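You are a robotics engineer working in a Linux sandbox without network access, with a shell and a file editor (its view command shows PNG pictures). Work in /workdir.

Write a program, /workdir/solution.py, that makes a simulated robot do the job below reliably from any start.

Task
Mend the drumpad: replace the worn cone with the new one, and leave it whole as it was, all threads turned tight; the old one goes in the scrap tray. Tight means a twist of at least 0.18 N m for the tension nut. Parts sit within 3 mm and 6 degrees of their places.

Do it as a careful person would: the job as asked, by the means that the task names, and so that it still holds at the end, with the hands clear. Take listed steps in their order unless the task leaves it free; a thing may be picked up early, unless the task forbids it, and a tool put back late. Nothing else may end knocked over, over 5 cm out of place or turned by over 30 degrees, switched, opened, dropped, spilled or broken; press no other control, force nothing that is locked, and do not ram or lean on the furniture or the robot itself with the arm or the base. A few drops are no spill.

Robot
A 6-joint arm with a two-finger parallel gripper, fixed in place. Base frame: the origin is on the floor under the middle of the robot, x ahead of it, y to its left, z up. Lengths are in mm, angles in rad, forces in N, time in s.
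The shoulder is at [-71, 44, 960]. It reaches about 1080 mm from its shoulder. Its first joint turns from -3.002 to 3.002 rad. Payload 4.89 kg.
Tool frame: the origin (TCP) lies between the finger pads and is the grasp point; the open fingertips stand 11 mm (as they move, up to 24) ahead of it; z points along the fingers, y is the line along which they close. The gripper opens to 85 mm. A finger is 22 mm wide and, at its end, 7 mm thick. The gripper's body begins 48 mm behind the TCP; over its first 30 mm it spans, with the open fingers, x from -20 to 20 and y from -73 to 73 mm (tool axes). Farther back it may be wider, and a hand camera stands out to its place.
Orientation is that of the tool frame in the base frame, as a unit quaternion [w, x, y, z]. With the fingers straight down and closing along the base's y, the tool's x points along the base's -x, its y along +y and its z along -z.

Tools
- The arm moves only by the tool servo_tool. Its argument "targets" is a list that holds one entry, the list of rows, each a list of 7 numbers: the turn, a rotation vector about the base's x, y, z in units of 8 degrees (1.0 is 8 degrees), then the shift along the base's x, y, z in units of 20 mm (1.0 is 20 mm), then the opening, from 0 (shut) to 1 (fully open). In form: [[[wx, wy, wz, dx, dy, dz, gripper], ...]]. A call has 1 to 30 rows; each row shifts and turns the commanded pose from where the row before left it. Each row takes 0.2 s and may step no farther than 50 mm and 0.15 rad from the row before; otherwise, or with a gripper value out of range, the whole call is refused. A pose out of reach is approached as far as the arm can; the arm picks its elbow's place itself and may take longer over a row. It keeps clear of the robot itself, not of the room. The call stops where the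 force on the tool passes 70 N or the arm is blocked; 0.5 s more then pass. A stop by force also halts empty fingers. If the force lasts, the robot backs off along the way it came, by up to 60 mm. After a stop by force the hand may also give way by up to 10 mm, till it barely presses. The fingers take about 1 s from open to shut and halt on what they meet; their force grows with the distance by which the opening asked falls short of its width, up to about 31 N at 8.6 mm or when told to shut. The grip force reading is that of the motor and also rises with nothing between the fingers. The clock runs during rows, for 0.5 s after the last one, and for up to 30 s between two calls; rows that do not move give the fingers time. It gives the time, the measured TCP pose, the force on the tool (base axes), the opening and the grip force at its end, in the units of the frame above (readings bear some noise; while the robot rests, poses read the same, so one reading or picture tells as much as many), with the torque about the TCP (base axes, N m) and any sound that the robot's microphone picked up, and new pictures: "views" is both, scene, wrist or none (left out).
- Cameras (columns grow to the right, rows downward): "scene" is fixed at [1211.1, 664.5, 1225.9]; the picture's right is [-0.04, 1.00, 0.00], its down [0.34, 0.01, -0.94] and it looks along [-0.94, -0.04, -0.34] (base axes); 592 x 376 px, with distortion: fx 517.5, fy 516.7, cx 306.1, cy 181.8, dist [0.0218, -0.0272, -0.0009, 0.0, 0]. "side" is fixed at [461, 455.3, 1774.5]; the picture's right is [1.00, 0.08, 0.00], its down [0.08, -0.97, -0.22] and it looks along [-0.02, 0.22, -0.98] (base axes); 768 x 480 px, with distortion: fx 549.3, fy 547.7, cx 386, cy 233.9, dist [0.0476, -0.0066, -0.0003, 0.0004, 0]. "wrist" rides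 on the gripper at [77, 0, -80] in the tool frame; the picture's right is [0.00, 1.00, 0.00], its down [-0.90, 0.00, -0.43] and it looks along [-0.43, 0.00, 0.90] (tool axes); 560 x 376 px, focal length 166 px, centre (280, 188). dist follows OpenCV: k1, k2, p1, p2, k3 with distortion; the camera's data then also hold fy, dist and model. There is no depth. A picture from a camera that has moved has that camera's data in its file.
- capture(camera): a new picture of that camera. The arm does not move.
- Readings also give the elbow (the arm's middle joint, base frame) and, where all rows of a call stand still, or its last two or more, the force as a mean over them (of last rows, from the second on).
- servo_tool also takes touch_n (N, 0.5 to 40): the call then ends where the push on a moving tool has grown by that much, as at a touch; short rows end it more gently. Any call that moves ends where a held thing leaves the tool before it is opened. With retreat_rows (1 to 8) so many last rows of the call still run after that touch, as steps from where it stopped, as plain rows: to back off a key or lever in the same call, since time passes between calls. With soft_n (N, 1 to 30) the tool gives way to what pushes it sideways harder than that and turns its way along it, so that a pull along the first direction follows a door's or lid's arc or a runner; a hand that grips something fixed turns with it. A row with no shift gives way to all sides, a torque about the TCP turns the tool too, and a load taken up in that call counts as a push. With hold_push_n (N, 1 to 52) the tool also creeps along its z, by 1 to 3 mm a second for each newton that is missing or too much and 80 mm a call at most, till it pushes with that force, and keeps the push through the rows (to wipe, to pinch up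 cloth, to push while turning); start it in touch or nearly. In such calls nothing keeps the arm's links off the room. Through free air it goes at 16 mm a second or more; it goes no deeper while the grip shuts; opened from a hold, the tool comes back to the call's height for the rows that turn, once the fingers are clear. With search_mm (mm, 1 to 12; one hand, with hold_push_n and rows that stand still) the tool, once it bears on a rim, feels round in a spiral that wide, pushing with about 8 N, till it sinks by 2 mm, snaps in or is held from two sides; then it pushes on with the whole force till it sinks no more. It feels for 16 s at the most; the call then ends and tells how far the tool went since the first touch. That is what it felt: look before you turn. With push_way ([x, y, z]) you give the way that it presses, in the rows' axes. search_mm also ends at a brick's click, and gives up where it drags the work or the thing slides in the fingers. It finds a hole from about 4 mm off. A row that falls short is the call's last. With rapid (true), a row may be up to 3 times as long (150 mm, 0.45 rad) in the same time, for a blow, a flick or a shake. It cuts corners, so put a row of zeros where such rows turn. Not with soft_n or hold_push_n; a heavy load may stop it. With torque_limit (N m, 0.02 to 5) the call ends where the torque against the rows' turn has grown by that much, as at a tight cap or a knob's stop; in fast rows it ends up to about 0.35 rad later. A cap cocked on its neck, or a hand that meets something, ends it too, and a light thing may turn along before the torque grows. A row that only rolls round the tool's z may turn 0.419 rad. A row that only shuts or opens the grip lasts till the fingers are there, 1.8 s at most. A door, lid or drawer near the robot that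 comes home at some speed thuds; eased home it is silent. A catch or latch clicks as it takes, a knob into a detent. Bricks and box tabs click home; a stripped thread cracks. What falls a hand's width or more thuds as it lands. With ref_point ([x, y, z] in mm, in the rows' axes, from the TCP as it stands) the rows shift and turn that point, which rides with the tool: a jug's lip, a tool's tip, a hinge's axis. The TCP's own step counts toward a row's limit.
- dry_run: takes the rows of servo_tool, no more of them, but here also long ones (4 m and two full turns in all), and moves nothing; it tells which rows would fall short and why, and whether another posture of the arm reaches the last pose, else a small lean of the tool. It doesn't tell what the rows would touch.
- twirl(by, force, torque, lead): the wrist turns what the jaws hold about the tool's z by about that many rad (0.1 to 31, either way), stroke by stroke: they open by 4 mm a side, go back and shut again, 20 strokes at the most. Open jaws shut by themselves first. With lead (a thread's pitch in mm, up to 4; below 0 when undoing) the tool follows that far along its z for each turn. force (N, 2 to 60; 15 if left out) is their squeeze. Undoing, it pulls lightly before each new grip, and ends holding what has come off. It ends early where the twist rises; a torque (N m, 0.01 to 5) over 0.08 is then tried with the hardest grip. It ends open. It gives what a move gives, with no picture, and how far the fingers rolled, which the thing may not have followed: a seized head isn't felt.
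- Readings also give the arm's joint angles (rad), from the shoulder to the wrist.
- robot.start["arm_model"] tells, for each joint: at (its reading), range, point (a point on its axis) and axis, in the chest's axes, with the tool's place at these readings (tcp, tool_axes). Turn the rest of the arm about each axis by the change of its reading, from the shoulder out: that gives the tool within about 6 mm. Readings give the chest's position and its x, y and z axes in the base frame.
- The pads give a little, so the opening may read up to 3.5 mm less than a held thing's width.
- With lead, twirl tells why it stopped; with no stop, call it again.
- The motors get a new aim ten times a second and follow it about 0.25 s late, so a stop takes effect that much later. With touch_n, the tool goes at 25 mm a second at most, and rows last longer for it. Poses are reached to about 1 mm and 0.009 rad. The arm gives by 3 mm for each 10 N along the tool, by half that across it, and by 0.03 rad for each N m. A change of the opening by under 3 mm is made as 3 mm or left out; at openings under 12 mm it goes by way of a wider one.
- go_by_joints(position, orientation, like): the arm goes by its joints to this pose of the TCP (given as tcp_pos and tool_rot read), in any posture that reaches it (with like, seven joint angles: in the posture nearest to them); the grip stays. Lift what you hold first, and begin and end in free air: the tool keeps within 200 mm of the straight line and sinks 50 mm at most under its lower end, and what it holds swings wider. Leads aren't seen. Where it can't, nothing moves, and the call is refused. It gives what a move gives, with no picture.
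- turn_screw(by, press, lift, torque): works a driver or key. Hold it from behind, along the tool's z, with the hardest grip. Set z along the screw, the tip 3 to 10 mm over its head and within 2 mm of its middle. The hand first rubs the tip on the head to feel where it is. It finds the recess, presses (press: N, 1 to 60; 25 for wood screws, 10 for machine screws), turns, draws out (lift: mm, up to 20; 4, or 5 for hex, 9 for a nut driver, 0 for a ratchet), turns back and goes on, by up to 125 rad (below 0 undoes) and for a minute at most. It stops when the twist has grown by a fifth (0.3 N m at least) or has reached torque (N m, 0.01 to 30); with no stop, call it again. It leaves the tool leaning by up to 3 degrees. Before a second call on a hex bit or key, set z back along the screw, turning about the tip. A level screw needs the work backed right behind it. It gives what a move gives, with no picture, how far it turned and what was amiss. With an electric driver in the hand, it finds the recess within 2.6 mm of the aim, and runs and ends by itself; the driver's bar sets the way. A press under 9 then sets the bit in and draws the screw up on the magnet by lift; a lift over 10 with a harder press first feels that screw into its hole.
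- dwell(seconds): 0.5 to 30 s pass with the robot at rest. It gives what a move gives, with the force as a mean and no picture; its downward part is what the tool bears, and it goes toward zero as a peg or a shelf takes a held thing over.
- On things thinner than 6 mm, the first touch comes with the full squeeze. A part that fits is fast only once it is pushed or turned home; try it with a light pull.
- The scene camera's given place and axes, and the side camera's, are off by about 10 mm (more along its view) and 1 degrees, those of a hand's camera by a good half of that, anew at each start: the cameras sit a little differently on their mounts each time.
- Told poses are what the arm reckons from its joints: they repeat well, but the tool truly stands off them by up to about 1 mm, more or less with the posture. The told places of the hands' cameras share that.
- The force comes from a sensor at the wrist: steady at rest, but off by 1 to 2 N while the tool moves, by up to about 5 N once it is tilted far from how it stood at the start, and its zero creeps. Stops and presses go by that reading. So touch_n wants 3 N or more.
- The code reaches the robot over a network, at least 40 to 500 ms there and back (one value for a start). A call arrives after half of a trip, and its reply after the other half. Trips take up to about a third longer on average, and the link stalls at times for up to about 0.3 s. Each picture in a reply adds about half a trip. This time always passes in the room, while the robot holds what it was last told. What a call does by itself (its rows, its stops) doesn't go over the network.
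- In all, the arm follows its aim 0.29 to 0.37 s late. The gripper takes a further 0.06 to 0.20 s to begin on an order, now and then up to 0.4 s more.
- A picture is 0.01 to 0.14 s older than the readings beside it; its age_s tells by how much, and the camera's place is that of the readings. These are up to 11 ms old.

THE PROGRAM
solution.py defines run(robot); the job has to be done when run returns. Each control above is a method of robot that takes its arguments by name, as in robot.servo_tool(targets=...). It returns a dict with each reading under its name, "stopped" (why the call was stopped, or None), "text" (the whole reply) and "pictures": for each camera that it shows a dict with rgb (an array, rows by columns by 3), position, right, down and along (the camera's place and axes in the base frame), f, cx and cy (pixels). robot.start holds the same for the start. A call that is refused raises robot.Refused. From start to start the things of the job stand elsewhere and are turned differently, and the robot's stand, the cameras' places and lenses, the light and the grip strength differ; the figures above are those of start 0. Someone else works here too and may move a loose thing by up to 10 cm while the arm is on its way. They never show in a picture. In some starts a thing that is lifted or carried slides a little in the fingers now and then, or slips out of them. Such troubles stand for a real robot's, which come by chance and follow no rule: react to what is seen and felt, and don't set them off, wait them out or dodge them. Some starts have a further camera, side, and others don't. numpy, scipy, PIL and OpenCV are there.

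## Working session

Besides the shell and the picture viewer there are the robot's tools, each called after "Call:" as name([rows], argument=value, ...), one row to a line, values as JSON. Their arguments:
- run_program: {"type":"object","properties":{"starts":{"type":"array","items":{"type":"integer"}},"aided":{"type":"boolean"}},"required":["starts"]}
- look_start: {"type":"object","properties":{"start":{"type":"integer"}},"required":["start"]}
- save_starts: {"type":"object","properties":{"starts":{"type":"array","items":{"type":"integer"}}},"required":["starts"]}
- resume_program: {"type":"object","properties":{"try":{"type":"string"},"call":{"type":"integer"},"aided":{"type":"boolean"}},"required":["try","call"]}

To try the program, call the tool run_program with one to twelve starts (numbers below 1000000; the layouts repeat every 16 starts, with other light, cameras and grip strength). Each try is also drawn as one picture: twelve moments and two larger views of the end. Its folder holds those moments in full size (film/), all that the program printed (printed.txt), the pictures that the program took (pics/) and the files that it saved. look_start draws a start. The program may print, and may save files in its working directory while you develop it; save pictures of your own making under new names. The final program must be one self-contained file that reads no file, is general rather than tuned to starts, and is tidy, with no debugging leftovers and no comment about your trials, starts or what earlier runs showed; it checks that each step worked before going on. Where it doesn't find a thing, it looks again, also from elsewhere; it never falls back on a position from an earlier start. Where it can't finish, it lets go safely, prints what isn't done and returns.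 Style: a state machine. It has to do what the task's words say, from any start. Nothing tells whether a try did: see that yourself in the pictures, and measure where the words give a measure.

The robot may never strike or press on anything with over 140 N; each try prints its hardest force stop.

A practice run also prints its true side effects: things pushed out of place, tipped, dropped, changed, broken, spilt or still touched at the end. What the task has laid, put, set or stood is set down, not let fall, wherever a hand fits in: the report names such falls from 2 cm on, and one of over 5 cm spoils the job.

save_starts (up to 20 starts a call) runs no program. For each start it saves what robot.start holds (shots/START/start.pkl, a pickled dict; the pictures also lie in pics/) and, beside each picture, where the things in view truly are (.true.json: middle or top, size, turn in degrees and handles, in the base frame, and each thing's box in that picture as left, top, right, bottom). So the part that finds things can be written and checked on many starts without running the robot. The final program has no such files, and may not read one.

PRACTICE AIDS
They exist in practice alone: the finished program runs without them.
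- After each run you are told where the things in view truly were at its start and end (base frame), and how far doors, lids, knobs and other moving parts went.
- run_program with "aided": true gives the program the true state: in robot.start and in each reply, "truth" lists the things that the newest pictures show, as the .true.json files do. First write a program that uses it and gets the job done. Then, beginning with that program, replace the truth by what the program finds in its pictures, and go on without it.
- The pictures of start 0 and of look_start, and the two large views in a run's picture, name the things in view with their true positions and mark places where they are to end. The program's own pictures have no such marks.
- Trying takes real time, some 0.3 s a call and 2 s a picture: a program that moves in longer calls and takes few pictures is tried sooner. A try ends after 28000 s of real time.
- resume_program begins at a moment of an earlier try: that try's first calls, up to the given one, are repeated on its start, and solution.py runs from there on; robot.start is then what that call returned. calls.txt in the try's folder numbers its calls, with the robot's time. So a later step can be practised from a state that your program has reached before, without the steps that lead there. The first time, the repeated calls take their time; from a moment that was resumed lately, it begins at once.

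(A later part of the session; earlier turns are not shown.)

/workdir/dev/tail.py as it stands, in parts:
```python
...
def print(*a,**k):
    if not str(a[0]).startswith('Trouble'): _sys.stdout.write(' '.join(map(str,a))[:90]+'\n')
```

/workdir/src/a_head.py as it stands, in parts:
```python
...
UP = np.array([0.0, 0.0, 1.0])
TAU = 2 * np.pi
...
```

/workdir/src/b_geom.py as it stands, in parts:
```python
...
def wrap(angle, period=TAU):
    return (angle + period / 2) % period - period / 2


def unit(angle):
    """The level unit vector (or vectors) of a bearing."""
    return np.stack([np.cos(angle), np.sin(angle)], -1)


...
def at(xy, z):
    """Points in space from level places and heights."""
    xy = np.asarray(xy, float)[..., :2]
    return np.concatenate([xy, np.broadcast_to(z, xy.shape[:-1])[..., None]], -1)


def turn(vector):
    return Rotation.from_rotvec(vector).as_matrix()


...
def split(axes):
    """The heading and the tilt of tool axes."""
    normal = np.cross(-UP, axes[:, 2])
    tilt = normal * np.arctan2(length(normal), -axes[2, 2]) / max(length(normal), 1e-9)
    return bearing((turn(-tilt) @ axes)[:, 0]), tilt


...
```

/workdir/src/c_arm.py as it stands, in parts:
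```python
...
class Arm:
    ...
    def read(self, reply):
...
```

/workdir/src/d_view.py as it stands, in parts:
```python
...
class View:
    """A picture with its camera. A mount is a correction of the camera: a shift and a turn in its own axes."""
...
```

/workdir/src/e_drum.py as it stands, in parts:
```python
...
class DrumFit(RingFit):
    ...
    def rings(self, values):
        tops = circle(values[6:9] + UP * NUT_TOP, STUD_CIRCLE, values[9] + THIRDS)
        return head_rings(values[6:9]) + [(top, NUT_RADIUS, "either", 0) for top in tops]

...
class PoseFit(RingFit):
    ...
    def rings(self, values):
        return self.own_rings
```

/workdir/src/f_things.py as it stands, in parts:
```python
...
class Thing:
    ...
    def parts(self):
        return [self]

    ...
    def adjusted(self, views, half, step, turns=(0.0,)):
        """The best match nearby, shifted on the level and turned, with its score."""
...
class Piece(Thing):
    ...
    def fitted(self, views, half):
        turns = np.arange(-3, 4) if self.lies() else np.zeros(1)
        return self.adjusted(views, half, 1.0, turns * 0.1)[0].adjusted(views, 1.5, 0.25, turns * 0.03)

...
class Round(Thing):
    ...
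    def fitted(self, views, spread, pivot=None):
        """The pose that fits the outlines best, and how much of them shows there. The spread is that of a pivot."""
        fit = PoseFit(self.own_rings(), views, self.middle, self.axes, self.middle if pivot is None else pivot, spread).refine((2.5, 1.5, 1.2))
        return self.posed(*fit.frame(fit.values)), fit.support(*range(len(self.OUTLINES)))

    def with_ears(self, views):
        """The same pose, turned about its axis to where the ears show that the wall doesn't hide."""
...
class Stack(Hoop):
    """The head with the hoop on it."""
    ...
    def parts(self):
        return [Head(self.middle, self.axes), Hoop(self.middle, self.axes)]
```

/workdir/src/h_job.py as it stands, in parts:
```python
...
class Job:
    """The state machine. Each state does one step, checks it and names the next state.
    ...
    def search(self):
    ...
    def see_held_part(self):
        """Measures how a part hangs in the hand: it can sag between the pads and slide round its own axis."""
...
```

```bash
cd /workdir; cat dev/build.py dev/tail.py dev/sub.py dev/n.py dev/calls.py dev/load.py dev/x_cycle.py dev/x_drop.py dev/plan.py; ls runs
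```

```text
import sys,glob,pickle,base64,re
# usage: build.py [final | resume RUN STATE [NTH]] [+extra.py]
src=''.join(open(f).read() for f in sorted(glob.glob('/workdir/src/*.py')))
args=[a for a in sys.argv[1:] if not a.startswith('+')]; extra=''.join(open(a[1:]).read() for a in sys.argv[1:] if a.startswith('+'))
if args[:1]==['final']:
    src=re.sub(r'\n *self\.note\(.*','',src); src=re.sub(r'\n    def note\(self.*\n.*\n','',src)
    open('/workdir/solution.py','w').write(src); sys.exit()
job=src[src.index('class Job'):]
states=sorted(set(re.findall(r'"(\w+)"',job))&set(re.findall(r'def (\w+)\(self\)',job)))
tail=open('/workdir/dev/tail.py').read()+'STATES=%r\n'%states
if args[:1]==['resume']:
    start,log,marks=pickle.load(open(f'/workdir/runs/{args[1]}/log.pkl','rb'))
    m=[m for m in marks if m[0]==args[2]][int(args[3]) if len(args)>3 else 0]
    n=sum(1 for l in open(f'/workdir/runs/{args[1]}/calls.txt') if l[:1].isdigit())-len(log)
    print('resume at call',m[1]+n)
    tail+='import base64\nRESUME=(%r,base64.b64decode(%r),%r)\n'%(m[0],base64.b64encode(m[2]),start['arm_model'])
open('/workdir/solution.py','w').write(src+tail+extra)


# ---- development only
import pickle, traceback, io, sys as _sys
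np.set_printoptions(suppress=True, precision=3, linewidth=220)
class Recorder:
    def __init__(s, robot): s._r=robot; s.Refused=robot.Refused; s.start=robot.start; s.log=[]
    def __getattr__(s, name):
        f=getattr(s._r,name)
        def call(**k):
            o=f(**k)
            s.log.append((name,k,{a:(b if a!='pictures' else {c:{e:g for e,g in d.items() if e!='rgb'} for c,d in b.items()}) for a,b in o.items()}))
            return o
        return call
def _plain(o):
    if isinstance(o,(Thing,Bench)): return ('@obj',type(o).__name__,_plain(o.__dict__))
    if isinstance(o,dict): return {k:_plain(v) for k,v in o.items()}
    if isinstance(o,list): return [_plain(v) for v in o]
    return o
def _fancy(o):
    if isinstance(o,tuple) and len(o)==3 and isinstance(o[0],str) and o[0]=='@obj':
        c=globals()[o[1]]; x=c.__new__(c); x.__dict__.update(_fancy(o[2])); return x
    if isinstance(o,dict): return {k:_fancy(v) for k,v in o.items()}
    if isinstance(o,list): return [_fancy(v) for v in o]
    return o
def snapshot(job):
    d={k:v for k,v in job.__dict__.items() if k not in ('robot','arm','first_view','first_looks') and not callable(v)}
    return pickle.dumps((_plain(d),None,{k:v for k,v in job.arm.__dict__.items() if k not in('robot','reply')}))
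def restore(job,blob):
    d,b,a=pickle.loads(blob); job.__dict__.update(_fancy(d)); job.arm.__dict__.update(a)
RESUME=None
def HOOK(job): pass
def run(robot):
    rec=Recorder(robot); marks=[]; lines=[]
    if RESUME and 'arm_model' not in rec.start: rec.start=dict(rec.start,arm_model=RESUME[2])
    job=Job(rec)
    def note(*what):
        lines.append('%4.0f #%d '%(job.arm.reply['clock'],len(rec.log))+' '.join(str(np.round(w,3)) if not isinstance(w,(str,bool,np.bool_,type(None))) else str(w) for w in what))
    job.note=note
    if RESUME: restore(job,RESUME[1])
    HOOK(job)
    for name in STATES:
        def wrapped(name=name,f=getattr(job,name)):
            if name!='choose': marks.append((name,len(rec.log),snapshot(job))); note('>',name,job.errands[0][0] if job.errands else '')
            try: return f()
            except Trouble as e: note('!!',name,repr(e)); raise
            except Exception as e: note('!!!',name,traceback.format_exc()); raise
        setattr(job,name,wrapped)
    try:
        job.work(*RESUME[:1]) if RESUME else job.work()
    finally:
        pickle.dump((dict(rec.start,pictures={}),rec.log,marks),open('log.pkl','wb')); open('notes.txt','w').write('\n'.join(lines)+'\n')
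def print(*a,**k):
    if not str(a[0]).startswith('Trouble'): _sys.stdout.write(' '.join(map(str,a))[:90]+'\n')
def sub(f,a,b,n=1):
    f='/workdir/src/'+[x for x in __import__('os').listdir('/workdir/src') if x.startswith(f)][0]
    s=open(f).read(); assert s.count(a)==n,(f,a,s.count(a)); open(f,'w').write(s.replace(a,b))

def cut(f,start,end,new):
    p='/workdir/src/'+[x for x in __import__('os').listdir('/workdir/src') if x.startswith(f)][0]; s=open(p).read(); i=s.index(start); j=s.index(end,i) if end else len(s); open(p,'w').write(s[:i]+new+s[j:])
import sys,glob,re
# n.py RUNGLOB REGEX [max] [from-regex]
for run in sorted(glob.glob(f'/workdir/runs/*{sys.argv[1]}')):
    L=open(run+'/notes.txt').read().split('\n')
    if len(sys.argv)>4:
        k=[i for i,l in enumerate(L) if re.search(sys.argv[4],l)]; L=L[k[0]:] if k else []
    L=[re.sub(r' +',' ',re.sub(r'^ *\d+ ','',l)).replace('[ ','[').replace(' ]',']').replace("Trouble(","")[:170] for l in L if re.search(sys.argv[2],l)]
    L=[re.sub(r'(\d\d\.\d)\d+',r'\1',l) for l in L]
    print('==',run[-11:]); 
    if L: print('\n'.join(L[:int(sys.argv[3]) if len(sys.argv)>3 else 999]))
import pickle,sys,glob,numpy as np
run=glob.glob(f'/workdir/runs/*{sys.argv[1]}')[-1]
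s,log,m=pickle.load(open(run+'/log.pkl','rb'))
a,b=int(sys.argv[2]),int(sys.argv[3])
for i in range(a,min(b,len(log))):
    n,k,o=log[i]
    if 'clock' not in o: print(i+1,n); continue
    r=np.array(k.get('targets',[[[0]*7]])[0]); 
    print(i+1,n[:5],len(r),'d',np.round(r[:,3:6].sum(0)*20,1).tolist(),'w',np.round(r[:,:3].sum(0)*np.radians(8),2).tolist(),'g%.0f'%(r[-1,6]*85),*[f'{a}={b}' for a,b in k.items() if a!='targets'],'|',o['clock'],o['tcp_pos'],'F',o['wrist_force'],'T',o['wrist_torque'][2],'w',o['width'],o['finger_force'],'q6 %.2f'%o['joint angles'][-1],(o['stopped'] or '')[:60],o.get('sound') or '')
if len(sys.argv)>4: print(log[int(sys.argv[4])-1][2]['text'], log[int(sys.argv[4])-1][2].keys())
import glob,pickle,json,numpy as np,cv2,time
np.set_printoptions(suppress=True,precision=2,linewidth=200)
for f in sorted(glob.glob('/workdir/src/*.py')): exec(compile(open(f).read(),f,'exec'))
def true_drum(truth):
    h=[t for t in truth if t['name']=='mesh head']
    if not h: return None
    c=np.array(h[0]['centre'][:2]); y=np.radians(h[0]['yaw'])
    return c,y
def start_truth(i):
    out=[]
    for f in glob.glob(f'/workdir/shots/{i}/pics/*.true.json'): out+=json.load(open(f))['things']
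    return out
def pic_of(path):
    j=json.load(open(path.replace('.png','.json'))); 
    d={k:(np.array(v) if isinstance(v,list) else v) for k,v in j.items()}
    d['rgb']=cv2.imread(path)[...,::-1].copy(); return d
def sheet(ims,cols,out='/workdir/v/a.png'):
    ims=[np.ascontiguousarray(i if i.ndim==3 else np.dstack([i]*3)).clip(0,255).astype(np.uint8) for i in ims]
    h=max(i.shape[0] for i in ims); w=max(i.shape[1] for i in ims)
    ims=[cv2.copyMakeBorder(i,0,h-i.shape[0]+2,0,w-i.shape[1]+2,0) for i in ims]
    while len(ims)%cols: ims.append(np.zeros_like(ims[0]))
    cv2.imwrite(out,np.vstack([np.hstack(ims[i:i+cols]) for i in range(0,len(ims),cols)])[...,::-1])
def label(im,t):
    im=np.ascontiguousarray(im if im.ndim==3 else np.dstack([im]*3)).clip(0,255).astype(np.uint8); cv2.putText(im,str(t),(3,12),0,0.45,(0,255,0),1); return im
def run_log(run):
    run=glob.glob(f'/workdir/runs/*{run}')[-1]
    s,log,marks=pickle.load(open(run+'/log.pkl','rb'))
    files=sorted(glob.glob(run+'/pics/*_wrist.png'),key=lambda f:int(f.split('/')[-1].split('_')[0]))[1:]
    caps=[i for i,(n,k,o) in enumerate(log) if n=='capture' and k['camera']=='wrist']
    return run,s,log,marks,dict(zip(caps,files))
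def run_view(R,i,mount=None):
    run,s,log,marks,files=R
    w=[o['width'] for n,k,o in log[:i] if 'width' in o][-1]
    if mount is None: mount=pickle.loads(marks[-1][2])[0]['mount']
    p=dict(log[i][2]['pictures']['wrist'],rgb=cv2.imread(files[i])[...,::-1].copy())
    return View(p,mount,w)
def run_bench(R,n=-1):
    b=Bench.__new__(Bench); b.__dict__.update(pickle.loads(R[3][n][2])[1]); return b
def zoom(view,centre,curves=(),half=40,k=5):
    c=view.pixels(np.asarray(centre,float)); o=np.round(c-half).astype(int)
    M=np.array([[k,0,-o[0]*k+k/2-.5],[0,k,-o[1]*k+k/2-.5]],float)
    im=cv2.warpAffine(view.rgb,M,(2*half*k,2*half*k),flags=cv2.INTER_CUBIC).clip(0,255).astype(np.uint8)
    for pts,col in curves:
        for q in (view.pixels(pts)-o)*k+k/2-.5: cv2.circle(im,tuple(np.round(q).astype(int)),1,col,-1)
    return im
exec(open('/workdir/dev/tail.py').read().split('RESUME=None')[0].replace('np.set_printoptions','dict'))
def run_job(R,call):
    m=[m for m in R[3] if m[1]<=call][-1]
    class Rr: pass
    r=Rr(); r.start=R[1]; j=Job(r); restore(j,m[2]); j.note=lambda *a:None; return j
def view_at(R,i):
    return run_view(R,i,_fancy(pickle.loads(R[3][-1][2])[0])['mount'])
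def truth_at(R,i,name):
    return [t for t in R[2][i][2]['truth'] if name in t['name'] and 'centre' in t]

CYCLES=7
ORACLE=not hasattr(Round,'recognised')
def HOOK(job):
    rng=np.random.default_rng(int(abs(job.arm.place.sum())*100)+7); arm=job.arm
    job.errands=[(n,"put_aside") for n in NUTS]+[("stack","park_part"),("stack","fit_part")]*CYCLES+[("stack","t_drop"),("stack","fit_part")]
    def truth(name):
        for n,k,o in job.robot.log[::-1]:
            t=[t for t in o.get('truth',[]) if name in t['name'] and 'centre' in t] if n=='capture' else []
            if t: return t[0]
    def recognised(self,views,place,half):
        t=truth(self.name); y=np.radians(t['yaw'])+np.pi/2; c=np.array(t['centre'],float)+UP*(job.bench.table-740); c0=[]
        for d in all_round(24 if t['tilt']>0 else 1):
            ax=turn(at(unit(d),0.)*np.radians(t['tilt']))@turn(UP*y)
            c0.append(self.posed(c-ax@((11.2,0,6.4) if self.name=='hoop' else (0,0,0.9)),ax).adjusted(views,4,1.0))
        return max(c0,key=lambda f:f[1])[0].fitted(views,[3,3,3,.05,.05,.1],TAU/6)
    if ORACLE: Round.recognised=recognised
    f0=job.found
    def found(t):
        if isinstance(t,Round): u=truth(t.name); job.note('   TRUTH',t.name,np.array(u['centre']),u['tilt'],u['yaw'],(t.middle[:2]-job.bench.centre)@job.bench.frame)
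        return f0(t)
    job.found=found
    def t_drop():
        load=job.place_aside(job.held); s=job.bench.seat; f=rng.uniform(0.02,0.95)
        goal=load.posed(s.middle+(load.middle-s.middle)*(f,f,0)+UP*42,turn(UP*(s.way+wrap(load.way-s.way)*f)))
        job.travel(*job.hand_for(goal)); job.note('DROP',f); arm.grip(30.); del job.errands[0]
        return "recover"
    job.t_drop=t_drop
    c0=job.choose
    def choose():
        if not job.errands and not job.missing: return "withdraw"
        if job.errands[0][1]=="t_drop" and not job.held and not job.missing and job.known("stack"): return "take_part"
        return c0()
    job.choose=choose

def HOOK(job):
    rng=np.random.default_rng(int(abs(job.arm.place.sum())*100)+7)
    arm=job.arm
    job.errands=[("new cone","t_squeeze")]*4+[("new cone","t_drop"),("new cone","t_put")]*2+[("second nut","put_aside")]+[("second nut","t_drop"),("second nut","t_put")]*5
    sq=list(rng.permutation([28.,25.,22.,16.]))+[24.]
    Cone.SQUEEZE=sq.pop(0)
    def truth(name):
        for n,k,o in job.robot.log[::-1]:
            if n=='capture': return [(t['centre'],t['tilt'],t['yaw']) for t in o['truth'] if t['name']==name and (t['centre'][2]<816 or name!='tension nut')]
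    f0=job.found
    def found(t):
        job.note('   TRUTH',str(truth(t.name if 'nut' not in t.name else 'tension nut')),(t.middle[:2]-job.bench.centre)@job.bench.frame); return f0(t)
    job.found=found
    def t_squeeze():
        L=job.robot.log; job.note('SQUEEZE',Cone.SQUEEZE,str([(o['width'],o['finger_force'],bool(o['stopped'])) for n,k,o in L[-2:]])); arm.rest(); job.note('   then',arm.width,arm.squeeze)
        job.errands[0]=("new cone","put_aside"); Cone.SQUEEZE=sq.pop(0); return "put_aside"
    def t_put():
        job.errands[0]=(job.errands[0][0],"put_aside"); return "put_aside"
    def t_drop():
        b=job.bench
        while True:
            xy=b.beside(rng.uniform(-230,170),rng.uniform(-130,70))
            load=job.held.resting(b.point(xy),0.0,rng.uniform(0,TAU)); p,ax=job.hand_for(load)
            up=rng.uniform(35,60)+(60 if length(xy-b.centre)<135 else 0); p=p+UP*up
            if arm.reaches(p,ax,60) and job.clear(p,ax) and (job.held.name!='new cone' or length(xy-b.centre)>135): break
        job.travel(p,ax); t=rng.uniform(0.3,0.7); h=split(ax)[0]; ax2=leaning(h,lean_of(ax)-t)
        if job.clear(p,ax2) and arm.reaches(p,ax2,30): arm.move(p,ax2)
        job.note('DROP',(xy-b.centre)@b.frame,up); arm.grip(50.); del job.errands[0]
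        return "recover"
    job.t_squeeze,job.t_drop,job.t_put=t_squeeze,t_drop,t_put
    c0=job.choose
    def choose():
        if not job.errands and not job.missing: return "withdraw"
        return c0()
    job.choose=choose
exec(open('/workdir/dev/load.py').read())
import sys
FOOT={0:170,1:163,2:156,3:184,4:175,5:168,6:149,7:135,8:161,9:168,10:138,11:157,12:165,13:129,14:150,15:177}
class R: pass
def make(i):
    s=pickle.load(open(f'/workdir/shots/{i}/start.pkl','rb')); T=start_truth(i)+start_truth(i+16)+start_truth(i+32); c,yaw=true_drum(T)
    for f in glob.glob(f'/workdir/runs/*_start{i}/views.pkl'):
        for v in pickle.load(open(f,'rb')): T+=v[4]
    r=R(); r.start=s; j=Job(r); b=j.bench=Bench.__new__(Bench); j.note=lambda *a:None
    b.centre,b.table,b.back,b.foot,b.slant,b.left,b.front,b.right=c,740.,yaw+np.pi/2,FOOT[i],0.,295,200,378
    b.build()
    for t in (b.seat,b.in_cup(Cone('worn cone','ochre')),*(b.on_stud(n,0.) for n in NUTS)): b.put(t)
    t=[t for t in T if t['name']=='scrap tray'][0]; b.put(Tray('tray',b.point(np.array((t.get('centre') or t['top'])[:2])),np.radians(t['yaw'])))
    b.put(Cone('new cone','blue').resting(b.point(np.array([t for t in T if t['name']=='new cone'][0]['centre'][:2]))))
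    return j
def put_hand(j,p,ax):
    a=j.arm; a.place=a.aim=np.array(p); a.axes=a.aim_axes=ax; a.wrist=a.wrist_for(p,ax)
def fake(j):
    j.tops=[]
    def follow(poses):
        j.tops.append(max(p[2] for p,a in poses)-740)
        for p,ax in poses:
            if j.arm.reach_left(p,ax)<1 or abs(j.arm.wrist_for(p,ax))>3: print('   !! bad pose',j.arm.reach_left(p,ax),j.arm.wrist_for(p,ax)); break
        put_hand(j,*poses[-1])
    j.arm.follow=follow; j.arm.holds=lambda:True
def take(j,name,lean=None):
    m,p,ax,pc=max(j.grips(j.bench.things[name],lean),key=lambda g:g[0]); j.arm.opening=j.arm.width=pc.OPENING
    j.travel(p+UP*30,ax); put_hand(j,p,ax); j.hold(pc); put_hand(j,p+UP*14,ax); j.arm.width=26; j.arm.opening=0
    return f'[{m:.0f} {lean_of(ax):.2f}]'
def drop(j,load,rest=None,above=28):
    j.carry(load,above); p,ax=j.hand_for(load); put_hand(j,p+UP*45,ax); j.held=None; j.bench.put(rest or load); return f'^{j.tops[-1]:.0f}'
def draw(j,label_,hands=()):
    b=j.bench
    im=np.full((330,470,3),255,np.uint8); px=lambda p:tuple(np.round(((np.asarray(p)[:2]-b.centre)@b.frame*(1,-1)+(310,200))*0.72).astype(int))
    cv2.rectangle(im,(11,int((200-b.foot)*.72)),(500,288),(0,0,0))
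    for n,P in b.posts.items():
        for q in P: cv2.circle(im,px(q),int(q[2]*.72),{'tr':(255,0,0),'ne':(0,0,255)}.get(n[:2],(90,90,90)),1)
    for (p,ax),o in hands:
        for q in p+hand_points(o)@ax.T:
            if q[2]<p[2]+100: cv2.circle(im,px(q),1,(0,160,0),-1)
    return label(im,label_)
def to_parked(j):
    b=j.bench; L=lambda p:np.round((p[:2]-b.centre)@b.frame); out=''
    for n in NUTS:
        st=j.stroke(n); p,ax=j.turning_pose(n,st[0],st[1]); put_hand(j,p,ax); j.hold(b.on_stud(n,6.)); put_hand(j,p+UP*16,ax); j.arm.width=26; j.arm.opening=0
        load,rest=j.spot_aside(); out+=f' {np.array(st)} {L(load.middle)}'+drop(j,load); j.done()
    j.done()
    while j.make_room()=='choose':
        n=j.errands[0][0]; out+=' CLEAR '+n+take(j,n); load,rest=j.spot_aside(); out+=f'{L(load.middle)}'+drop(j,load); j.done()
    p,ax=j.hand_for(b.seat,j.pinch_for(b.seat)); put_hand(j,p,ax); j.hold(b.seat); put_hand(j,p+UP*42,ax); j.arm.width=10
    h=j.place_aside(j.held); out+=f'\n    head {L(h.middle)} {np.degrees(wrap(h.way-b.back)):.0f}'+drop(j,h); j.done()
    return out
if __name__=='__main__':
  ims=[]
  for i in range(16):
    t0=time.time(); j=make(i); b=j.bench; fake(j); out=f'{i}:'
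    try:
        out+=to_parked(j); h=b.things['stack']
        ims.append(draw(j,i,[(j.hand_for(h),30)]))
        out+=' worn'+take(j,'worn cone')+drop(j,j.upright_at(b.things['tray'].middle+UP*4),above=60)
        out+=' new'+take(j,'new cone')+drop(j,j.upright_at(b.point(b.centre,21),('cup',)),above=40)
        p,ax=j.hand_for(h,j.pinch_for(h)); j.travel(p+UP*24,ax); put_hand(j,p,ax); j.hold(h); put_hand(j,p+UP*42,ax); j.arm.width=10; j.arm.opening=0; out+=f''+drop(j,j.seat_for(j.held),above=42)
        for n in NUTS[::-1]:
            out+=' '+take(j,n,j.stroke(n)[0]); lean=round(lean_of(j.hand_for(j.held)[1]),2); lean,lo,hi=j.stroke(n,(lean,)); ld=b.on_stud(n,6.); ld=ld.posed(ld.middle,j.turning_pose(n,lean,lo)[1]@j.grasp[1]); out+=drop(j,ld,b.on_stud(n,0.),24); j.turns[n]=0
    except Trouble as e: out+=' TROUBLE '+str(e)
    print(out,'%.1fs'%(time.time()-t0))
  sheet(ims,4)
002_start5
003_start5
004_start5
005_start5
006_start5
007_start5
008_start5
009_start0
009_start1
009_start10
009_start11
009_start13
009_start2
009_start3
009_start4
009_start6
009_start7
009_start8
009_start9
010_start12
010_start14
010_start15
010_start3
010_start5
013_start0
013_start5
014_start5
015_start49
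015_start50
015_start51
015_start52
015_start54
015_start55
015_start56
015_start57
015_start59
015_start60
015_start61
015_start62
016_start74
016_start79
017_start80
017_start81
017_start82
017_start83
017_start84
017_start85
017_start86
017_start87
017_start88
017_start89
017_start91
017_start93
018_start100
018_start101
018_start102
018_start103
018_start104
018_start105
018_start106
018_start107
018_start96
018_start97
018_start98
018_start99
019_start108
019_start109
019_start110
019_start111
019_start112
019_start113
019_start114
019_start115
019_start116
019_start117
019_start118
019_start119
```

View /workdir/start0/pics/000_side.png

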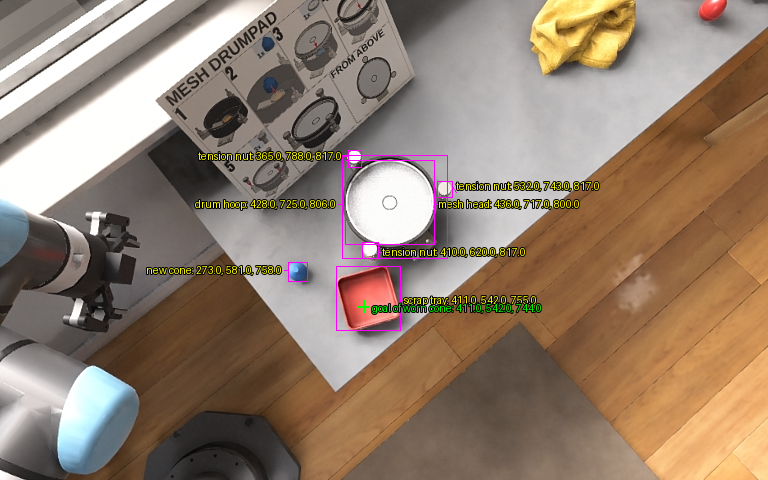

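```bash
cd /workdir; python dev/n.py '018_*' '!!|withdraw|give_up' 6; 
```

```text
== 18_start100
#251 !!! drive_nut Traceback (most recent call last):
#450 > withdraw 
== 18_start101
#355 > withdraw 
== 18_start102
#210 !! fit_head 'the head is not clearly seen in the hand')
#359 !! start_nut 'a move ended early: stopped in row 5: the held thing left the tool; the commanded pose is now the measured one')
#468 !! take_piece 'the hand has no room at the first nut')
#581 !! take_piece 'the hand has no room at the first nut')
#800 !! take_piece 'the hand has no room at the first nut')
#951 !! put_aside 'a move ended early: stopped in row 24: the held thing left the tool; the commanded pose is now the measured one')
== 18_start103
#352 > withdraw 
== 18_start104
#204 > give_up worn cone
== 18_start105
#247 !! drive_nut 'a move ended early: stopped in row 1: the force on the tool passed its limit at 84 N (the readings are from after the stop); the commanded pose is now 
#342 > withdraw 
== 18_start106
#309 !! fit_head 'the hoop does not go on')
#327 !! take_head 'the head is not clearly seen in the hand')
#387 !! fit_head 'the hoop does not go on')
#437 !! fit_head 'the hoop does not go on')
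#494 !! fit_head 'the hoop does not go on')
#561 !! take_head 'the head is not clearly seen in the hand')
== 18_start107
#327 > withdraw 
== 018_start96
#343 > withdraw 
== 018_start97
#278 !! put_aside 'the worn cone has been moved')
#407 !! search 'a move ended early: stopped in row 13: the held thing left the tool; the commanded pose is now the measured one')
#538 > give_up third nut
== 018_start98
#132 !! take_head 'the head is not clearly seen in the hand')
#197 > give_up worn cone
== 018_start99
#202 !! take_piece 'the grip on the third nut reads 24.1 mm')
#226 !! take_piece 'the grip on the third nut reads 0.0 mm')
```

```bash
cd /workdir; python dev/n.py '019_*' '!!' 4; python dev/n.py '019_start117' '.' 14 'fingers met' | head -30; cat runs/018_start100/printed.txt | tail -30; ls runs/018_start100
```

```text
== 19_start108
#143 !! take_part 'the hand has no room at the stack')
#170 !! take_part 'the hand has no room at the stack')
#197 !! take_part 'the hand has no room at the stack')
#224 !! take_part 'the hand has no room at the stack')
== 19_start109
#170 !! take_part 'the fingers met something on their way down')
#365 !! fit_part 'nothing bears the stack')
#412 !! take_part 'the hand has no room at the stack')
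#539 !! take_part 'the hand has no room at the stack')
== 19_start110
#148 !! take_part 'the hand has no room at the stack')
#175 !! take_part 'the hand has no room at the stack')
#202 !! take_part 'the hand has no room at the stack')
#229 !! take_part 'the hand has no room at the stack')
== 19_start111
#45 !! put_aside 'a move ended early: stopped in row 5: the held thing left the tool; the commanded pose is now the measured one')
#102 !! put_aside 'a move ended early: stopped in row 6: the held thing left the tool; the commanded pose is now the measured one')
#207 !! take_part 'the hand has no room at the stack')
#234 !! take_part 'the hand has no room at the stack')
== 19_start112
#171 !! park_part 'the head left the fingers')
#177 !! search 'a move ended early: out of reach')
#182 !! search 'a move ended early: out of reach')
#187 !! search 'a move ended early: out of reach')
== 19_start113
#218 !! fit_part 'nothing bears the stack')
#271 !! take_part 'the hand has no room at the stack')
#298 !! choose 'the hand has no room at the hoop')
#301 !! choose 'the hand has no room at the hoop')
== 19_start114
#414 !! choose 'the hand has no room at the hoop')
#417 !! choose 'the hand has no room at the hoop')
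#420 !! choose 'the hand has no room at the hoop')
#423 !! choose 'the hand has no room at the hoop')
== 19_start115
#200 !! fit_part 'the stack does not go on')
#203 !! park_part 'a move ended early: out of reach')
#206 !! park_part 'a move ended early: out of reach')
#215 !! take_part 'the hand has no room at the stack')
== 19_start116
#130 !! take_part 'the hand has no room at the stack')
#157 !! choose 'the hand has no room at the hoop')
#160 !! choose 'the hand has no room at the hoop')
#163 !! choose 'the hand has no room at the hoop')
== 19_start117
#142 !! take_part 'the fingers met something on their way down')
#175 !! take_part 'the fingers met something on their way down')
#207 !! take_part 'the fingers met something on their way down')
#239 !! take_part 'the fingers met something on their way down')
== 19_start118
#275 !! take_part 'the stack sticks')
#278 !! park_part 'a move ended early: stopped in row 7: the force on the tool passed its limit at 83 N (the readings are from after the stop); the commanded pose is now 
#456 !! take_part 'the hand has no room at the stack')
#483 !! take_part 'the hand has no room at the stack')
== 19_start119
#140 !! take_part 'the hand has no room at the stack')
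#167 !! take_part 'the hand has no room at the stack')
#194 !! take_part 'the hand has no room at the stack')
#221 !! take_part 'the hand has no room at the stack')
== 19_start117
#142 !! take_part 'the fingers met something on their way down')
#142 > recover stack
#145 > search bench
#149 leads head [410.5 866.3 748.7 2.083] [411.8 866.7 747.9 -1.]
#155 close [410.8 866.3 748.5] 0.004 -4.695 2.205
#155 TRUTH head [412. 866. 748.] 0 1.0 [188.8 22.7]
#155 > search bench
#159 leads hoop [411.6 866.5 747.6 1.099] [411.8 866.7 747.9 -1.]
#165 close [411.8 866.0 747.8] 0.004 -4.691 1.621
#165 TRUTH hoop [413. 878. 754.] 0 1.0 [189.4 21.7]
#165 > take_stock bench
#169 confirm tray 2 [-1.5 0. 0.] 0.921
#169 confirm new cone 2 [0. -0.375 0.] 0.488
#169 confirm first nut 2 [-0.75 0. 0.] 0.448
The second nut is nowhere to be seen.
The drumpad is mended.
calls.txt
film
film.png
log.pkl
notes.txt
pics
printed.txt
solution.py
```

```bash
cd /workdir; python dev/n.py '019_start117' '.' 30 'park_part' | head -32; python dev/calls.py 019_start117 132 146; python dev/calls.py 019_start117 170 176; python dev/calls.py 019_start109 165 171
```

```text
== 19_start117
#131 > park_part stack
#134 down stack True [0.163 -0.244 -4.553] 9.8
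#138 let go [-1.27 -0.167 0.004] [-0.007 -0.006 0.016] 1.539
#138 > take_part stack
#140 part seen [0.565 -0.371 0.637] 0.003 1.422 [2.738]
#142 !! take_part 'the fingers met something on their way down')
#142 > recover stack
#145 > search bench
#149 leads head [410.5 866.3 748.7 2.083] [411.8 866.7 747.9 -1.]
#155 close [410.8 866.3 748.5] 0.004 -4.695 2.205
#155 TRUTH head [412. 866. 748.] 0 1.0 [188.8 22.7]
#155 > search bench
#159 leads hoop [411.6 866.5 747.6 1.099] [411.8 866.7 747.9 -1.]
#165 close [411.8 866.0 747.8] 0.004 -4.691 1.621
#165 TRUTH hoop [413. 878. 754.] 0 1.0 [189.4 21.7]
#165 > take_stock bench
#169 confirm tray 2 [-1.5 0. 0.] 0.921
#169 confirm new cone 2 [0. -0.375 0.] 0.488
#169 confirm first nut 2 [-0.75 0. 0.] 0.448
#169 confirm second nut 2 [-1.125 -0.75 0.] 0.288
#169 confirm third nut 2 [-1.125 0. 0.] 0.271
#169 confirm stack 2 [-0.75 0.375 0.] 1.814
#169 > take_part stack
#171 part seen [0.34 0.335 0.387] -0.004 1.368 [2.677]
#175 !! take_part 'the fingers met something on their way down')
#175 > recover stack
#178 > search bench
#182 leads head [410.6 866.4 748.0 2.096] [411.8 866.0 747.9 -1.]
#188 close [410.7 866.3 748.6] 0.006 -4.695 2.193
#188 TRUTH head [412. 866. 748.] 0 1.0 [188.7 22.7]
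133 servo 1 d [-0.0, 0.1, -7.8] w [-0.0, -0.0, -0.0] g0 | 344.6 [330.7, 864.7, 799.4] F [-0.7, -0.1, -1.4] T 0.02 w 9.8 36.7 q6 -0.47  
134 servo 30 d [0.0, 0.0, -36.0] w [0.0, 0.0, 0.0] g0 touch_n=3.5 | 350.6 [330.9, 864.7, 772.9] F [-0.8, 0.1, 0.5] T 0.0 w 9.8 37.0 q6 -0.46 stopped in row 26: the force on the tool changed by as much  
135 servo 1 d [0.0, 0.0, 0.0] w [0.0, 0.0, 0.0] g30 | 352.0 [330.9, 864.7, 772.9] F [-0.9, 0.2, 0.0] T 0.02 w 30.4 0.1 q6 -0.46  
136 servo 2 d [0.0, 0.0, 30.0] w [0.0, -0.0, 0.0] g30 | 353.2 [331.0, 864.6, 802.7] F [-0.7, 0.0, -0.3] T 0.0 w 30.4 0.1 q6 -0.46  
137 servo 8 d [68.6, -31.1, 87.5] w [-0.03, -0.01, -0.07] g85 | 355.7 [399.3, 834.2, 890.4] F [-1.3, 0.4, 0.2] T 0.0 w 84.6 0.1 q6 -0.47  
138 capture
139 servo 20 d [-27.5, -38.7, -93.8] w [-0.0, 0.0, -2.01] g30 | 360.9 [372.4, 794.7, 795.6] F [-0.7, -0.1, -0.3] T 0.02 w 29.6 0.0 q6 1.55  
140 capture
141 servo 1 d [0.6, -0.5, -5.3] w [0.0, 0.0, 0.0] g30 | 362.3 [373.1, 794.3, 791.4] F [-1.1, -0.2, 0.5] T 0.03 w 29.6 0.1 q6 1.54  
142 servo 5 d [0.0, 0.1, -18.2] w [0.0, 0.0, 0.0] g30 touch_n=6.0 | 364.2 [373.8, 794.7, 780.3] F [-0.8, -0.2, 0.8] T 0.05 w 29.6 0.0 q6 1.54 stopped in row 5: the force on the tool changed by as much a 
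143 servo 2 d [0.0, 0.0, 0.0] w [0.0, 0.0, 0.0] g30 | 365.4 [373.2, 794.4, 780.7] F [0.6, 0.5, 0.7] T 0.05 w 29.6 0.1 q6 1.54  
144 servo 1 d [0.0, 0.0, 0.0] w [0.0, 0.0, 0.0] g44 | 366.9 [374.0, 795.5, 781.7] F [2.7, 5.8, 1.1] T 0.01 w 42.9 0.0 q6 1.54  
145 servo 8 d [0.0, 0.0, 29.4] w [0.0, 0.0, 0.0] g44 touch_n=15.0 | 369.3 [373.7, 794.5, 810.1] F [-1.6, 0.2, 0.1] T 0.0 w 43.7 0.1 q6 1.54  
146 servo 8 d [15.5, 16.5, 170.6] w [-0.0, -0.0, -0.02] g85 | 371.8 [388.9, 811.2, 980.1] F [-1.2, 0.3, -0.9] T 0.0 w 85.0 0.0 q6 1.56  
171 capture
172 servo 1 d [0.2, 0.4, -6.3] w [0.01, -0.0, -0.0] g30 | 424.5 [372.2, 793.9, 790.7] F [-0.5, 0.1, 0.8] T 0.04 w 30.4 0.2 q6 1.54  
173 servo 1 d [0.1, 0.3, -0.0] w [-0.0, 0.0, -0.0] g30 | 425.5 [371.5, 795.0, 791.1] F [-0.5, 0.2, 0.6] T 0.03 w 30.4 0.1 q6 1.54  
174 servo 1 d [0.4, -0.2, -0.2] w [-0.0, 0.0, -0.0] g30 | 426.6 [372.4, 794.5, 790.9] F [-1.0, 0.0, 0.3] T 0.03 w 30.4 0.1 q6 1.55  
175 servo 5 d [0.0, 0.1, -18.1] w [0.0, 0.0, 0.0] g30 touch_n=6.0 | 428.4 [373.0, 795.3, 780.4] F [-0.8, 0.7, 1.0] T 0.02 w 30.0 0.0 q6 1.55 stopped in row 5: the force on the tool changed by as much a 
176 servo 2 d [0.0, 0.0, 0.0] w [0.0, 0.0, 0.0] g30 | 429.7 [373.0, 795.5, 780.6] F [-0.9, 0.1, 0.3] T 0.01 w 30.4 0.1 q6 1.55  
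166 capture
167 servo 19 d [18.7, -71.3, -44.3] w [-0.01, 0.02, -2.02] g30 | 409.5 [417.0, 608.8, 846.2] F [0.6, -0.1, 0.0] T 0.01 w 30.0 0.0 q6 0.48  
168 capture
169 servo 1 d [1.4, -2.8, -5.7] w [-0.01, -0.0, -0.04] g30 | 410.9 [419.2, 605.9, 840.5] F [0.9, 0.1, 0.4] T -0.01 w 30.0 0.0 q6 0.51  
170 servo 5 d [-0.2, -0.0, -18.0] w [0.0, 0.0, 0.0] g30 touch_n=6.0 | 412.9 [419.1, 606.3, 828.6] F [0.3, -1.0, 2.1] T -0.01 w 30.0 0.0 q6 0.52 stopped in row 5: the force on the tool changed by as much a 
171 servo 2 d [0.0, 0.0, 0.0] w [0.0, 0.0, 0.0] g30 | 414.1 [419.1, 606.3, 828.7] F [0.2, -0.3, 2.1] T -0.02 w 30.0 0.0 q6 0.52  
```

```bash
cd /workdir; cat > dev/s1.py <<'E'
import glob,re,sys
for run in sorted(glob.glob(f'/workdir/runs/*{sys.argv[1]}')):
    out=[];st=None
    for l in open(run+'/notes.txt'):
        m=re.search(r'> (\w+)',l)
        if m:
            st=m.group(1)
            if st in('fit_part','fit_head'): out.append([])
        m=re.search(r'down \w+ (\w+) \[(.*?)\]',l)
        if m and st in('fit_part','fit_head'): out[-1].append(round(float(m.group(2).split()[2])))
    print(run[-8:],*out)
E
python dev/s1.py '019_*'; python dev/s1.py '018_*'; python dev/s1.py '017_*'; cat dev/r8.py; cat dev/r10.py
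```

```text
start108
start109 [14, 15, 14, -2] [0] [0] [-1] [0] [-6] [-2] [15, 0] [1]
start110
start111 [-2] [-1]
start112 [0]
start113 [0] [-5] [4, -1]
start114 [1] [1] [1] [1] [7, -2] [-1] [1]
start115 [9, 12, 16, 22, 5, 15, 22, 9, 7, 22]
start116
start117
start118 [-1] [-1] [2] [3, -1] [0] [-3] [-1]
start119
start100 [-1]
start101 [0]
start102 [11, 1] [22] [23, 12, 22, 4, 22, 1]
start103 [-1]
start104
start105 [-1]
start106 [10, 1] [8, 23, 21, 21, 23, 20] [18, 22, 21, 21, 23, 4] [22, 23, 23, 23, 21, 22] [20, 20, 21, 23, 20, 4] [0] [20, 0] [0]
start107 [0]
_start96 [-1]
_start97 [0]
_start98
_start99 [-1]
_start80
_start81
_start82
_start83
_start84
_start85
_start86
_start87
_start88
_start89
_start91
_start93
exec(open('/workdir/dev/load.py').read())
import sys
from multiprocessing import Pool
D=pickle.load(open('/workdir/dev/rings.pkl','rb'))
def s_light(self,views,middles,axes,rings):
    score=0
    for view in views:
        eye=(view.place-self.middle)@self.axes
        for centre,radius,kind,side in rings:
            a=all_round(48 if radius>40 else 20); a=a[side*(unit(a)@(eye-centre)[:2]-radius)>=0]
            if not len(a): continue
            own=circle(centre,radius+np.array([[-1.],[0.],[1.]])*length(eye-centre)/view.focal[0]*1.3,a).reshape(-1,3)
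            img=np.where(view.clear>0,view.light,np.nan).astype(np.float32)
            inner,mid,outer=np.split(view.sample(img,middles[:,None]+own@axes.transpose(0,2,1)),3,axis=1)
            st={'lighter':outer-inner,'darker':inner-outer,'either':abs(outer-inner),'line':np.minimum(inner,outer)-mid}[kind]
            score=score+np.nan_to_num(np.clip(st,-.1,.2)*(inner>0)*(outer>0)).sum(1)
    return score
def s_edge(self,views,middles,axes,rings):
    score=0
    for view in views:
        eye=(view.place-self.middle)@self.axes
        for centre,radius,kind,side in rings:
            a=all_round(48 if radius>40 else 24); a=a[side*(unit(a)@(eye-centre)[:2]-radius)>=0]
            if not len(a): continue
            own=circle(centre,radius,np.concatenate([a-.05,a+.05]))
            p,q=np.split(view.pixels(middles[:,None]+own@axes.transpose(0,2,1)).astype(np.float32),2,axis=1)
            score=score-(cv2.remap(view.edges,(p+q)/2,None,cv2.INTER_LINEAR)*unit(2*bearing(q-p))).sum((1,2))
    return score
def one(a):
    d,S1,S2=a; v=View(d['pic'],d['mount'],d['width']); p,ax=d['hand']; y,tc=d['y'],d['tc']; c=tc-at(11.2*unit(y),6.4); t0=time.time()
    held=d['kind']=='held part'; cls=Hoop if held and d['width']<7.5 else Stack
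    if held:
        pads=p+ax[:,2]*18; lever=np.array([0,np.copysign(np.mean(cls.WALL),((c-p)@ax)[1]),6.6])
        sags=ax@Rotation.from_rotvec(at(grid((0,0),0.3,0.007).reshape(-1,2),0.)).as_matrix()
        own=attitude(bearing(at(unit(y+0.3),0)@ax)); s=cls(pads+ax@lever,ax@own)
        k=np.argmax(S1(s,[v],pads+sags@lever,sags@own,s.own_rings()[:len(s.OUTLINES)])); s=cls(pads+sags[k]@lever,sags[k]@own); spread=[.3,.3,.6,.02,.02,.05]; pv=pads
    else:
        if d['tilt']>1: return None
        s=Stack(c+(2,-2,0),turn(UP*(y+0.3))).adjusted([v],8,1.0)[0]; spread=[4,4,.3,.003,.003,.1]
        if d['kind']=='let go': s=s.parts()[-1]; spread=[4,4,4,.05,.05,.1]
        pv=s.middle
    n=len(s.OUTLINES); fit=PoseFit(s.own_rings(),[v],s.middle,s.axes,pv,spread).refine((2,1.5),n); s=s.posed(*fit.frame(fit.values))
    ch=np.arange(-TAU/6,TAU/6,.006); sc=S2(s,[v],s.middle[None],s.axes@Rotation.from_rotvec(UP*ch[:,None]).as_matrix(),[r[:3]+(0,) for r in s.own_rings()[n:]])
    k=np.argmax(sc); margin=sc[k]/max(sc[np.abs(ch-ch[k])>.08].max(),1e-6)
    fit.guess[5]=fit.values[5]=fit.values[5]+ch[k]; fit.refine((1.5,1.2)); s=s.posed(*fit.frame(fit.values))
    return [*(s.middle+s.axes@(11.2,0,6.4)-tc),np.degrees(s.tilt)-d['tilt'],np.degrees(wrap(s.way-y,TAU/3)),fit.support(*range(n)),min(margin,9),time.time()-t0]
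if __name__=='__main__':
  for S1,S2 in ((s_light,s_light),(s_edge,s_edge)):
    with Pool(8) as P: out=P.map(one,[(d,S1,S2) for d in D])
    res={}; bad=[]
    for d,e in zip(D,out):
        if e is None: continue
        if abs(e[4])>1.8 or abs(e[3])>1.8: bad.append(f"{d['run']}/{d['i']}{d['kind'][0]}({e[3]:.0f},{e[4]:.0f})")
        else: res.setdefault(d['kind'],[]).append(e)
    print(S1.__name__,len(bad),*bad[:24])
    for k,r in res.items(): r=np.array(r); print('  ',k,len(r),'mean',r.mean(0),'sd',r.std(0)[:5],'min',r[:,5:7].min(0))
exec(open('/workdir/dev/load.py').read())
from multiprocessing import Pool
import re
def cases():
    out=[]
    for run,first in (('019_start109',170),('019_start109',515),('019_start114',390),('019_start118',432),('019_start118',278),('019_start112',171),('018_start98',143),('018_start104',144),('019_start110',148)):
        R=run_log(run); d=pickle.loads(R[3][-1][2])[0]; caps=[i for i in R[4] if i>=first][:5]
        if '112' in run: caps=[175,180]
        for name in ('head','hoop'):
            if '112' in run and name=='hoop': continue
            out.append((run,caps[:2],name,d['mount'],d['bench'][2]['table'],200))
            if len(caps)==5 and '019' in run: out.append((run,caps[2:],name,d['mount'],d['bench'][2]['table'],15))
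    return out
def one(c):
    run,caps,name,mount,table,half=c; R=run_log(run); views=[run_view(R,i,mount) for i in caps]; t=[t for i in caps for t in truth_at(R,i,name)][0]; t0=time.time()
    tc=np.array(t['centre'],float)+UP*(table-740); place=at(tc[:2]+((60,-50) if half>20 else (0,0)),table)
    if name=='hoop': place[:2]-=11.2*unit(np.radians(t['yaw'])+np.pi/2)
    s,sup=(Head if name=='head' else Hoop)(place+UP*80,np.eye(3)).recognised(views,place,half)
    e=s.middle+s.axes@((11.2,0,6.4) if name=='hoop' else (0,0,.9))-tc
    if name=='hoop': e=min((s.middle+s.axes@turn(UP*k)@(11.2,0,6.4)-tc for k in THIRDS),key=length)
    return f"{run[-3:]} {name} {len(views)}v t{t['tilt']:2d} err {length(e):.1f} tilt {np.degrees(s.tilt)-t['tilt']:.1f} sup {sup:.2f} {time.time()-t0:.0f}s"
if __name__=='__main__':
    with Pool(2) as P: o=P.map(one,cases())
    for a,b in zip(o[::2],o[1::2]+['']): print(a,' | ',b)
```

```bash
cd /workdir; cat > dev/r11.py <<'E'
exec(open('/workdir/dev/load.py').read())
from multiprocessing import Pool
D=pickle.load(open('/workdir/dev/rings.pkl','rb'))
class A: pass
def one(d):
    v=View(d['pic'],d['mount'],d['width']); p,ax=d['hand']; y,tc=d['y'],d['tc']; c=tc-at(11.2*unit(y),6.4); t0=time.time()
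    held=d['kind']=='held part'; cls=Hoop if held and d['width']<7.5 else Stack
    if held:
        j=Job.__new__(Job); j.arm=A(); j.arm.place,j.arm.axes=p,ax; j.view=lambda:v; out={}
        j.note=lambda *a:out.update(sup=a[-1]); j.hold=lambda s:out.update(s=s)
        j.held=cls(c,turn(UP*(y+0.02))); j.grasp=((c-p)@ax,ax.T@j.held.axes)
        try: j.see_held_part()
        except Trouble: return [0,0,0,99,99,out['sup'],0]
        s,sup=out['s'],out['sup']
    else:
        if d['tilt']>1: return None
        s=Stack(c+(2,-2,0),turn(UP*(y+0.02))).adjusted([v],8,1.0)[0]
        s,sup=s.parts()[-1].fitted([v],[4,4,4,.05,.05]) if d['kind']=='let go' else s.fitted([v],[4,4,.3,.003,.003])
        s=s.with_ears([v])
    return [*(s.middle+s.axes@(11.2,0,6.4)-tc),np.degrees(s.tilt)-d['tilt'],np.degrees(wrap(s.way-y,TAU/3)),sup,time.time()-t0]
if __name__=='__main__':
    with Pool(2) as P: out=P.map(one,D)
    res={}; bad=[]
    for d,e in zip(D,out):
        if e is None: continue
        if abs(e[4])>1.5 or abs(e[3])>1.8: bad.append(f"{d['run']}/{d['i']}{d['kind'][0]}({e[3]:.0f},{e[4]:.0f},s{e[5]:.1f})")
        else: res.setdefault(d['kind'],[]).append(e)
    print(len(bad),*bad[:24])
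    for k,r in res.items(): r=np.array(r); print('  ',k,len(r),'mean',r.mean(0),'sd',r.std(0)[:5],'sup',np.percentile(r[:,5],[0,5,50]))
E
time python dev/r11.py
```

```text
15 102/202h(2,-0,s1.8) 106/406h(2,-0,s1.0) 106/458h(3,0,s0.7) 106/577h(6,1,s1.1) t98/131h(99,99,s0.2) 112/173h(-2,0,s0.3) 114/259l(2,-52,s0.6) 115/138h(3,1,s1.5) 115/158h(99,99,s0.3) 115/163h(99,99,s0.3) 115/170h(99,99,s0.1) 115/176h(99,99,s0.1) 115/182h(99,99,s0.1) 115/187h(99,99,s0.1) 115/194h(99,99,s0.1)
   held part 293 mean [-0.46 -0.49  0.58 -0.01  0.15  1.94  0.27] sd [0.83 0.63 0.48 0.49 0.51] sup [1.47 1.6  1.98]
   part seen 98 mean [-0.72 -0.29  0.27  0.19  0.28  2.53  0.08] sd [0.62 0.52 0.18 0.06 0.34] sup [0.62 2.2  2.57]
   let go 62 mean [-0.24 -0.43  0.18  0.55  0.04  1.48  0.06] sd [0.55 0.61 0.35 0.37 0.43] sup [1.05 1.12 1.46]
real	0m50.318s
user	1m16.212s
sys	0m21.286s
```

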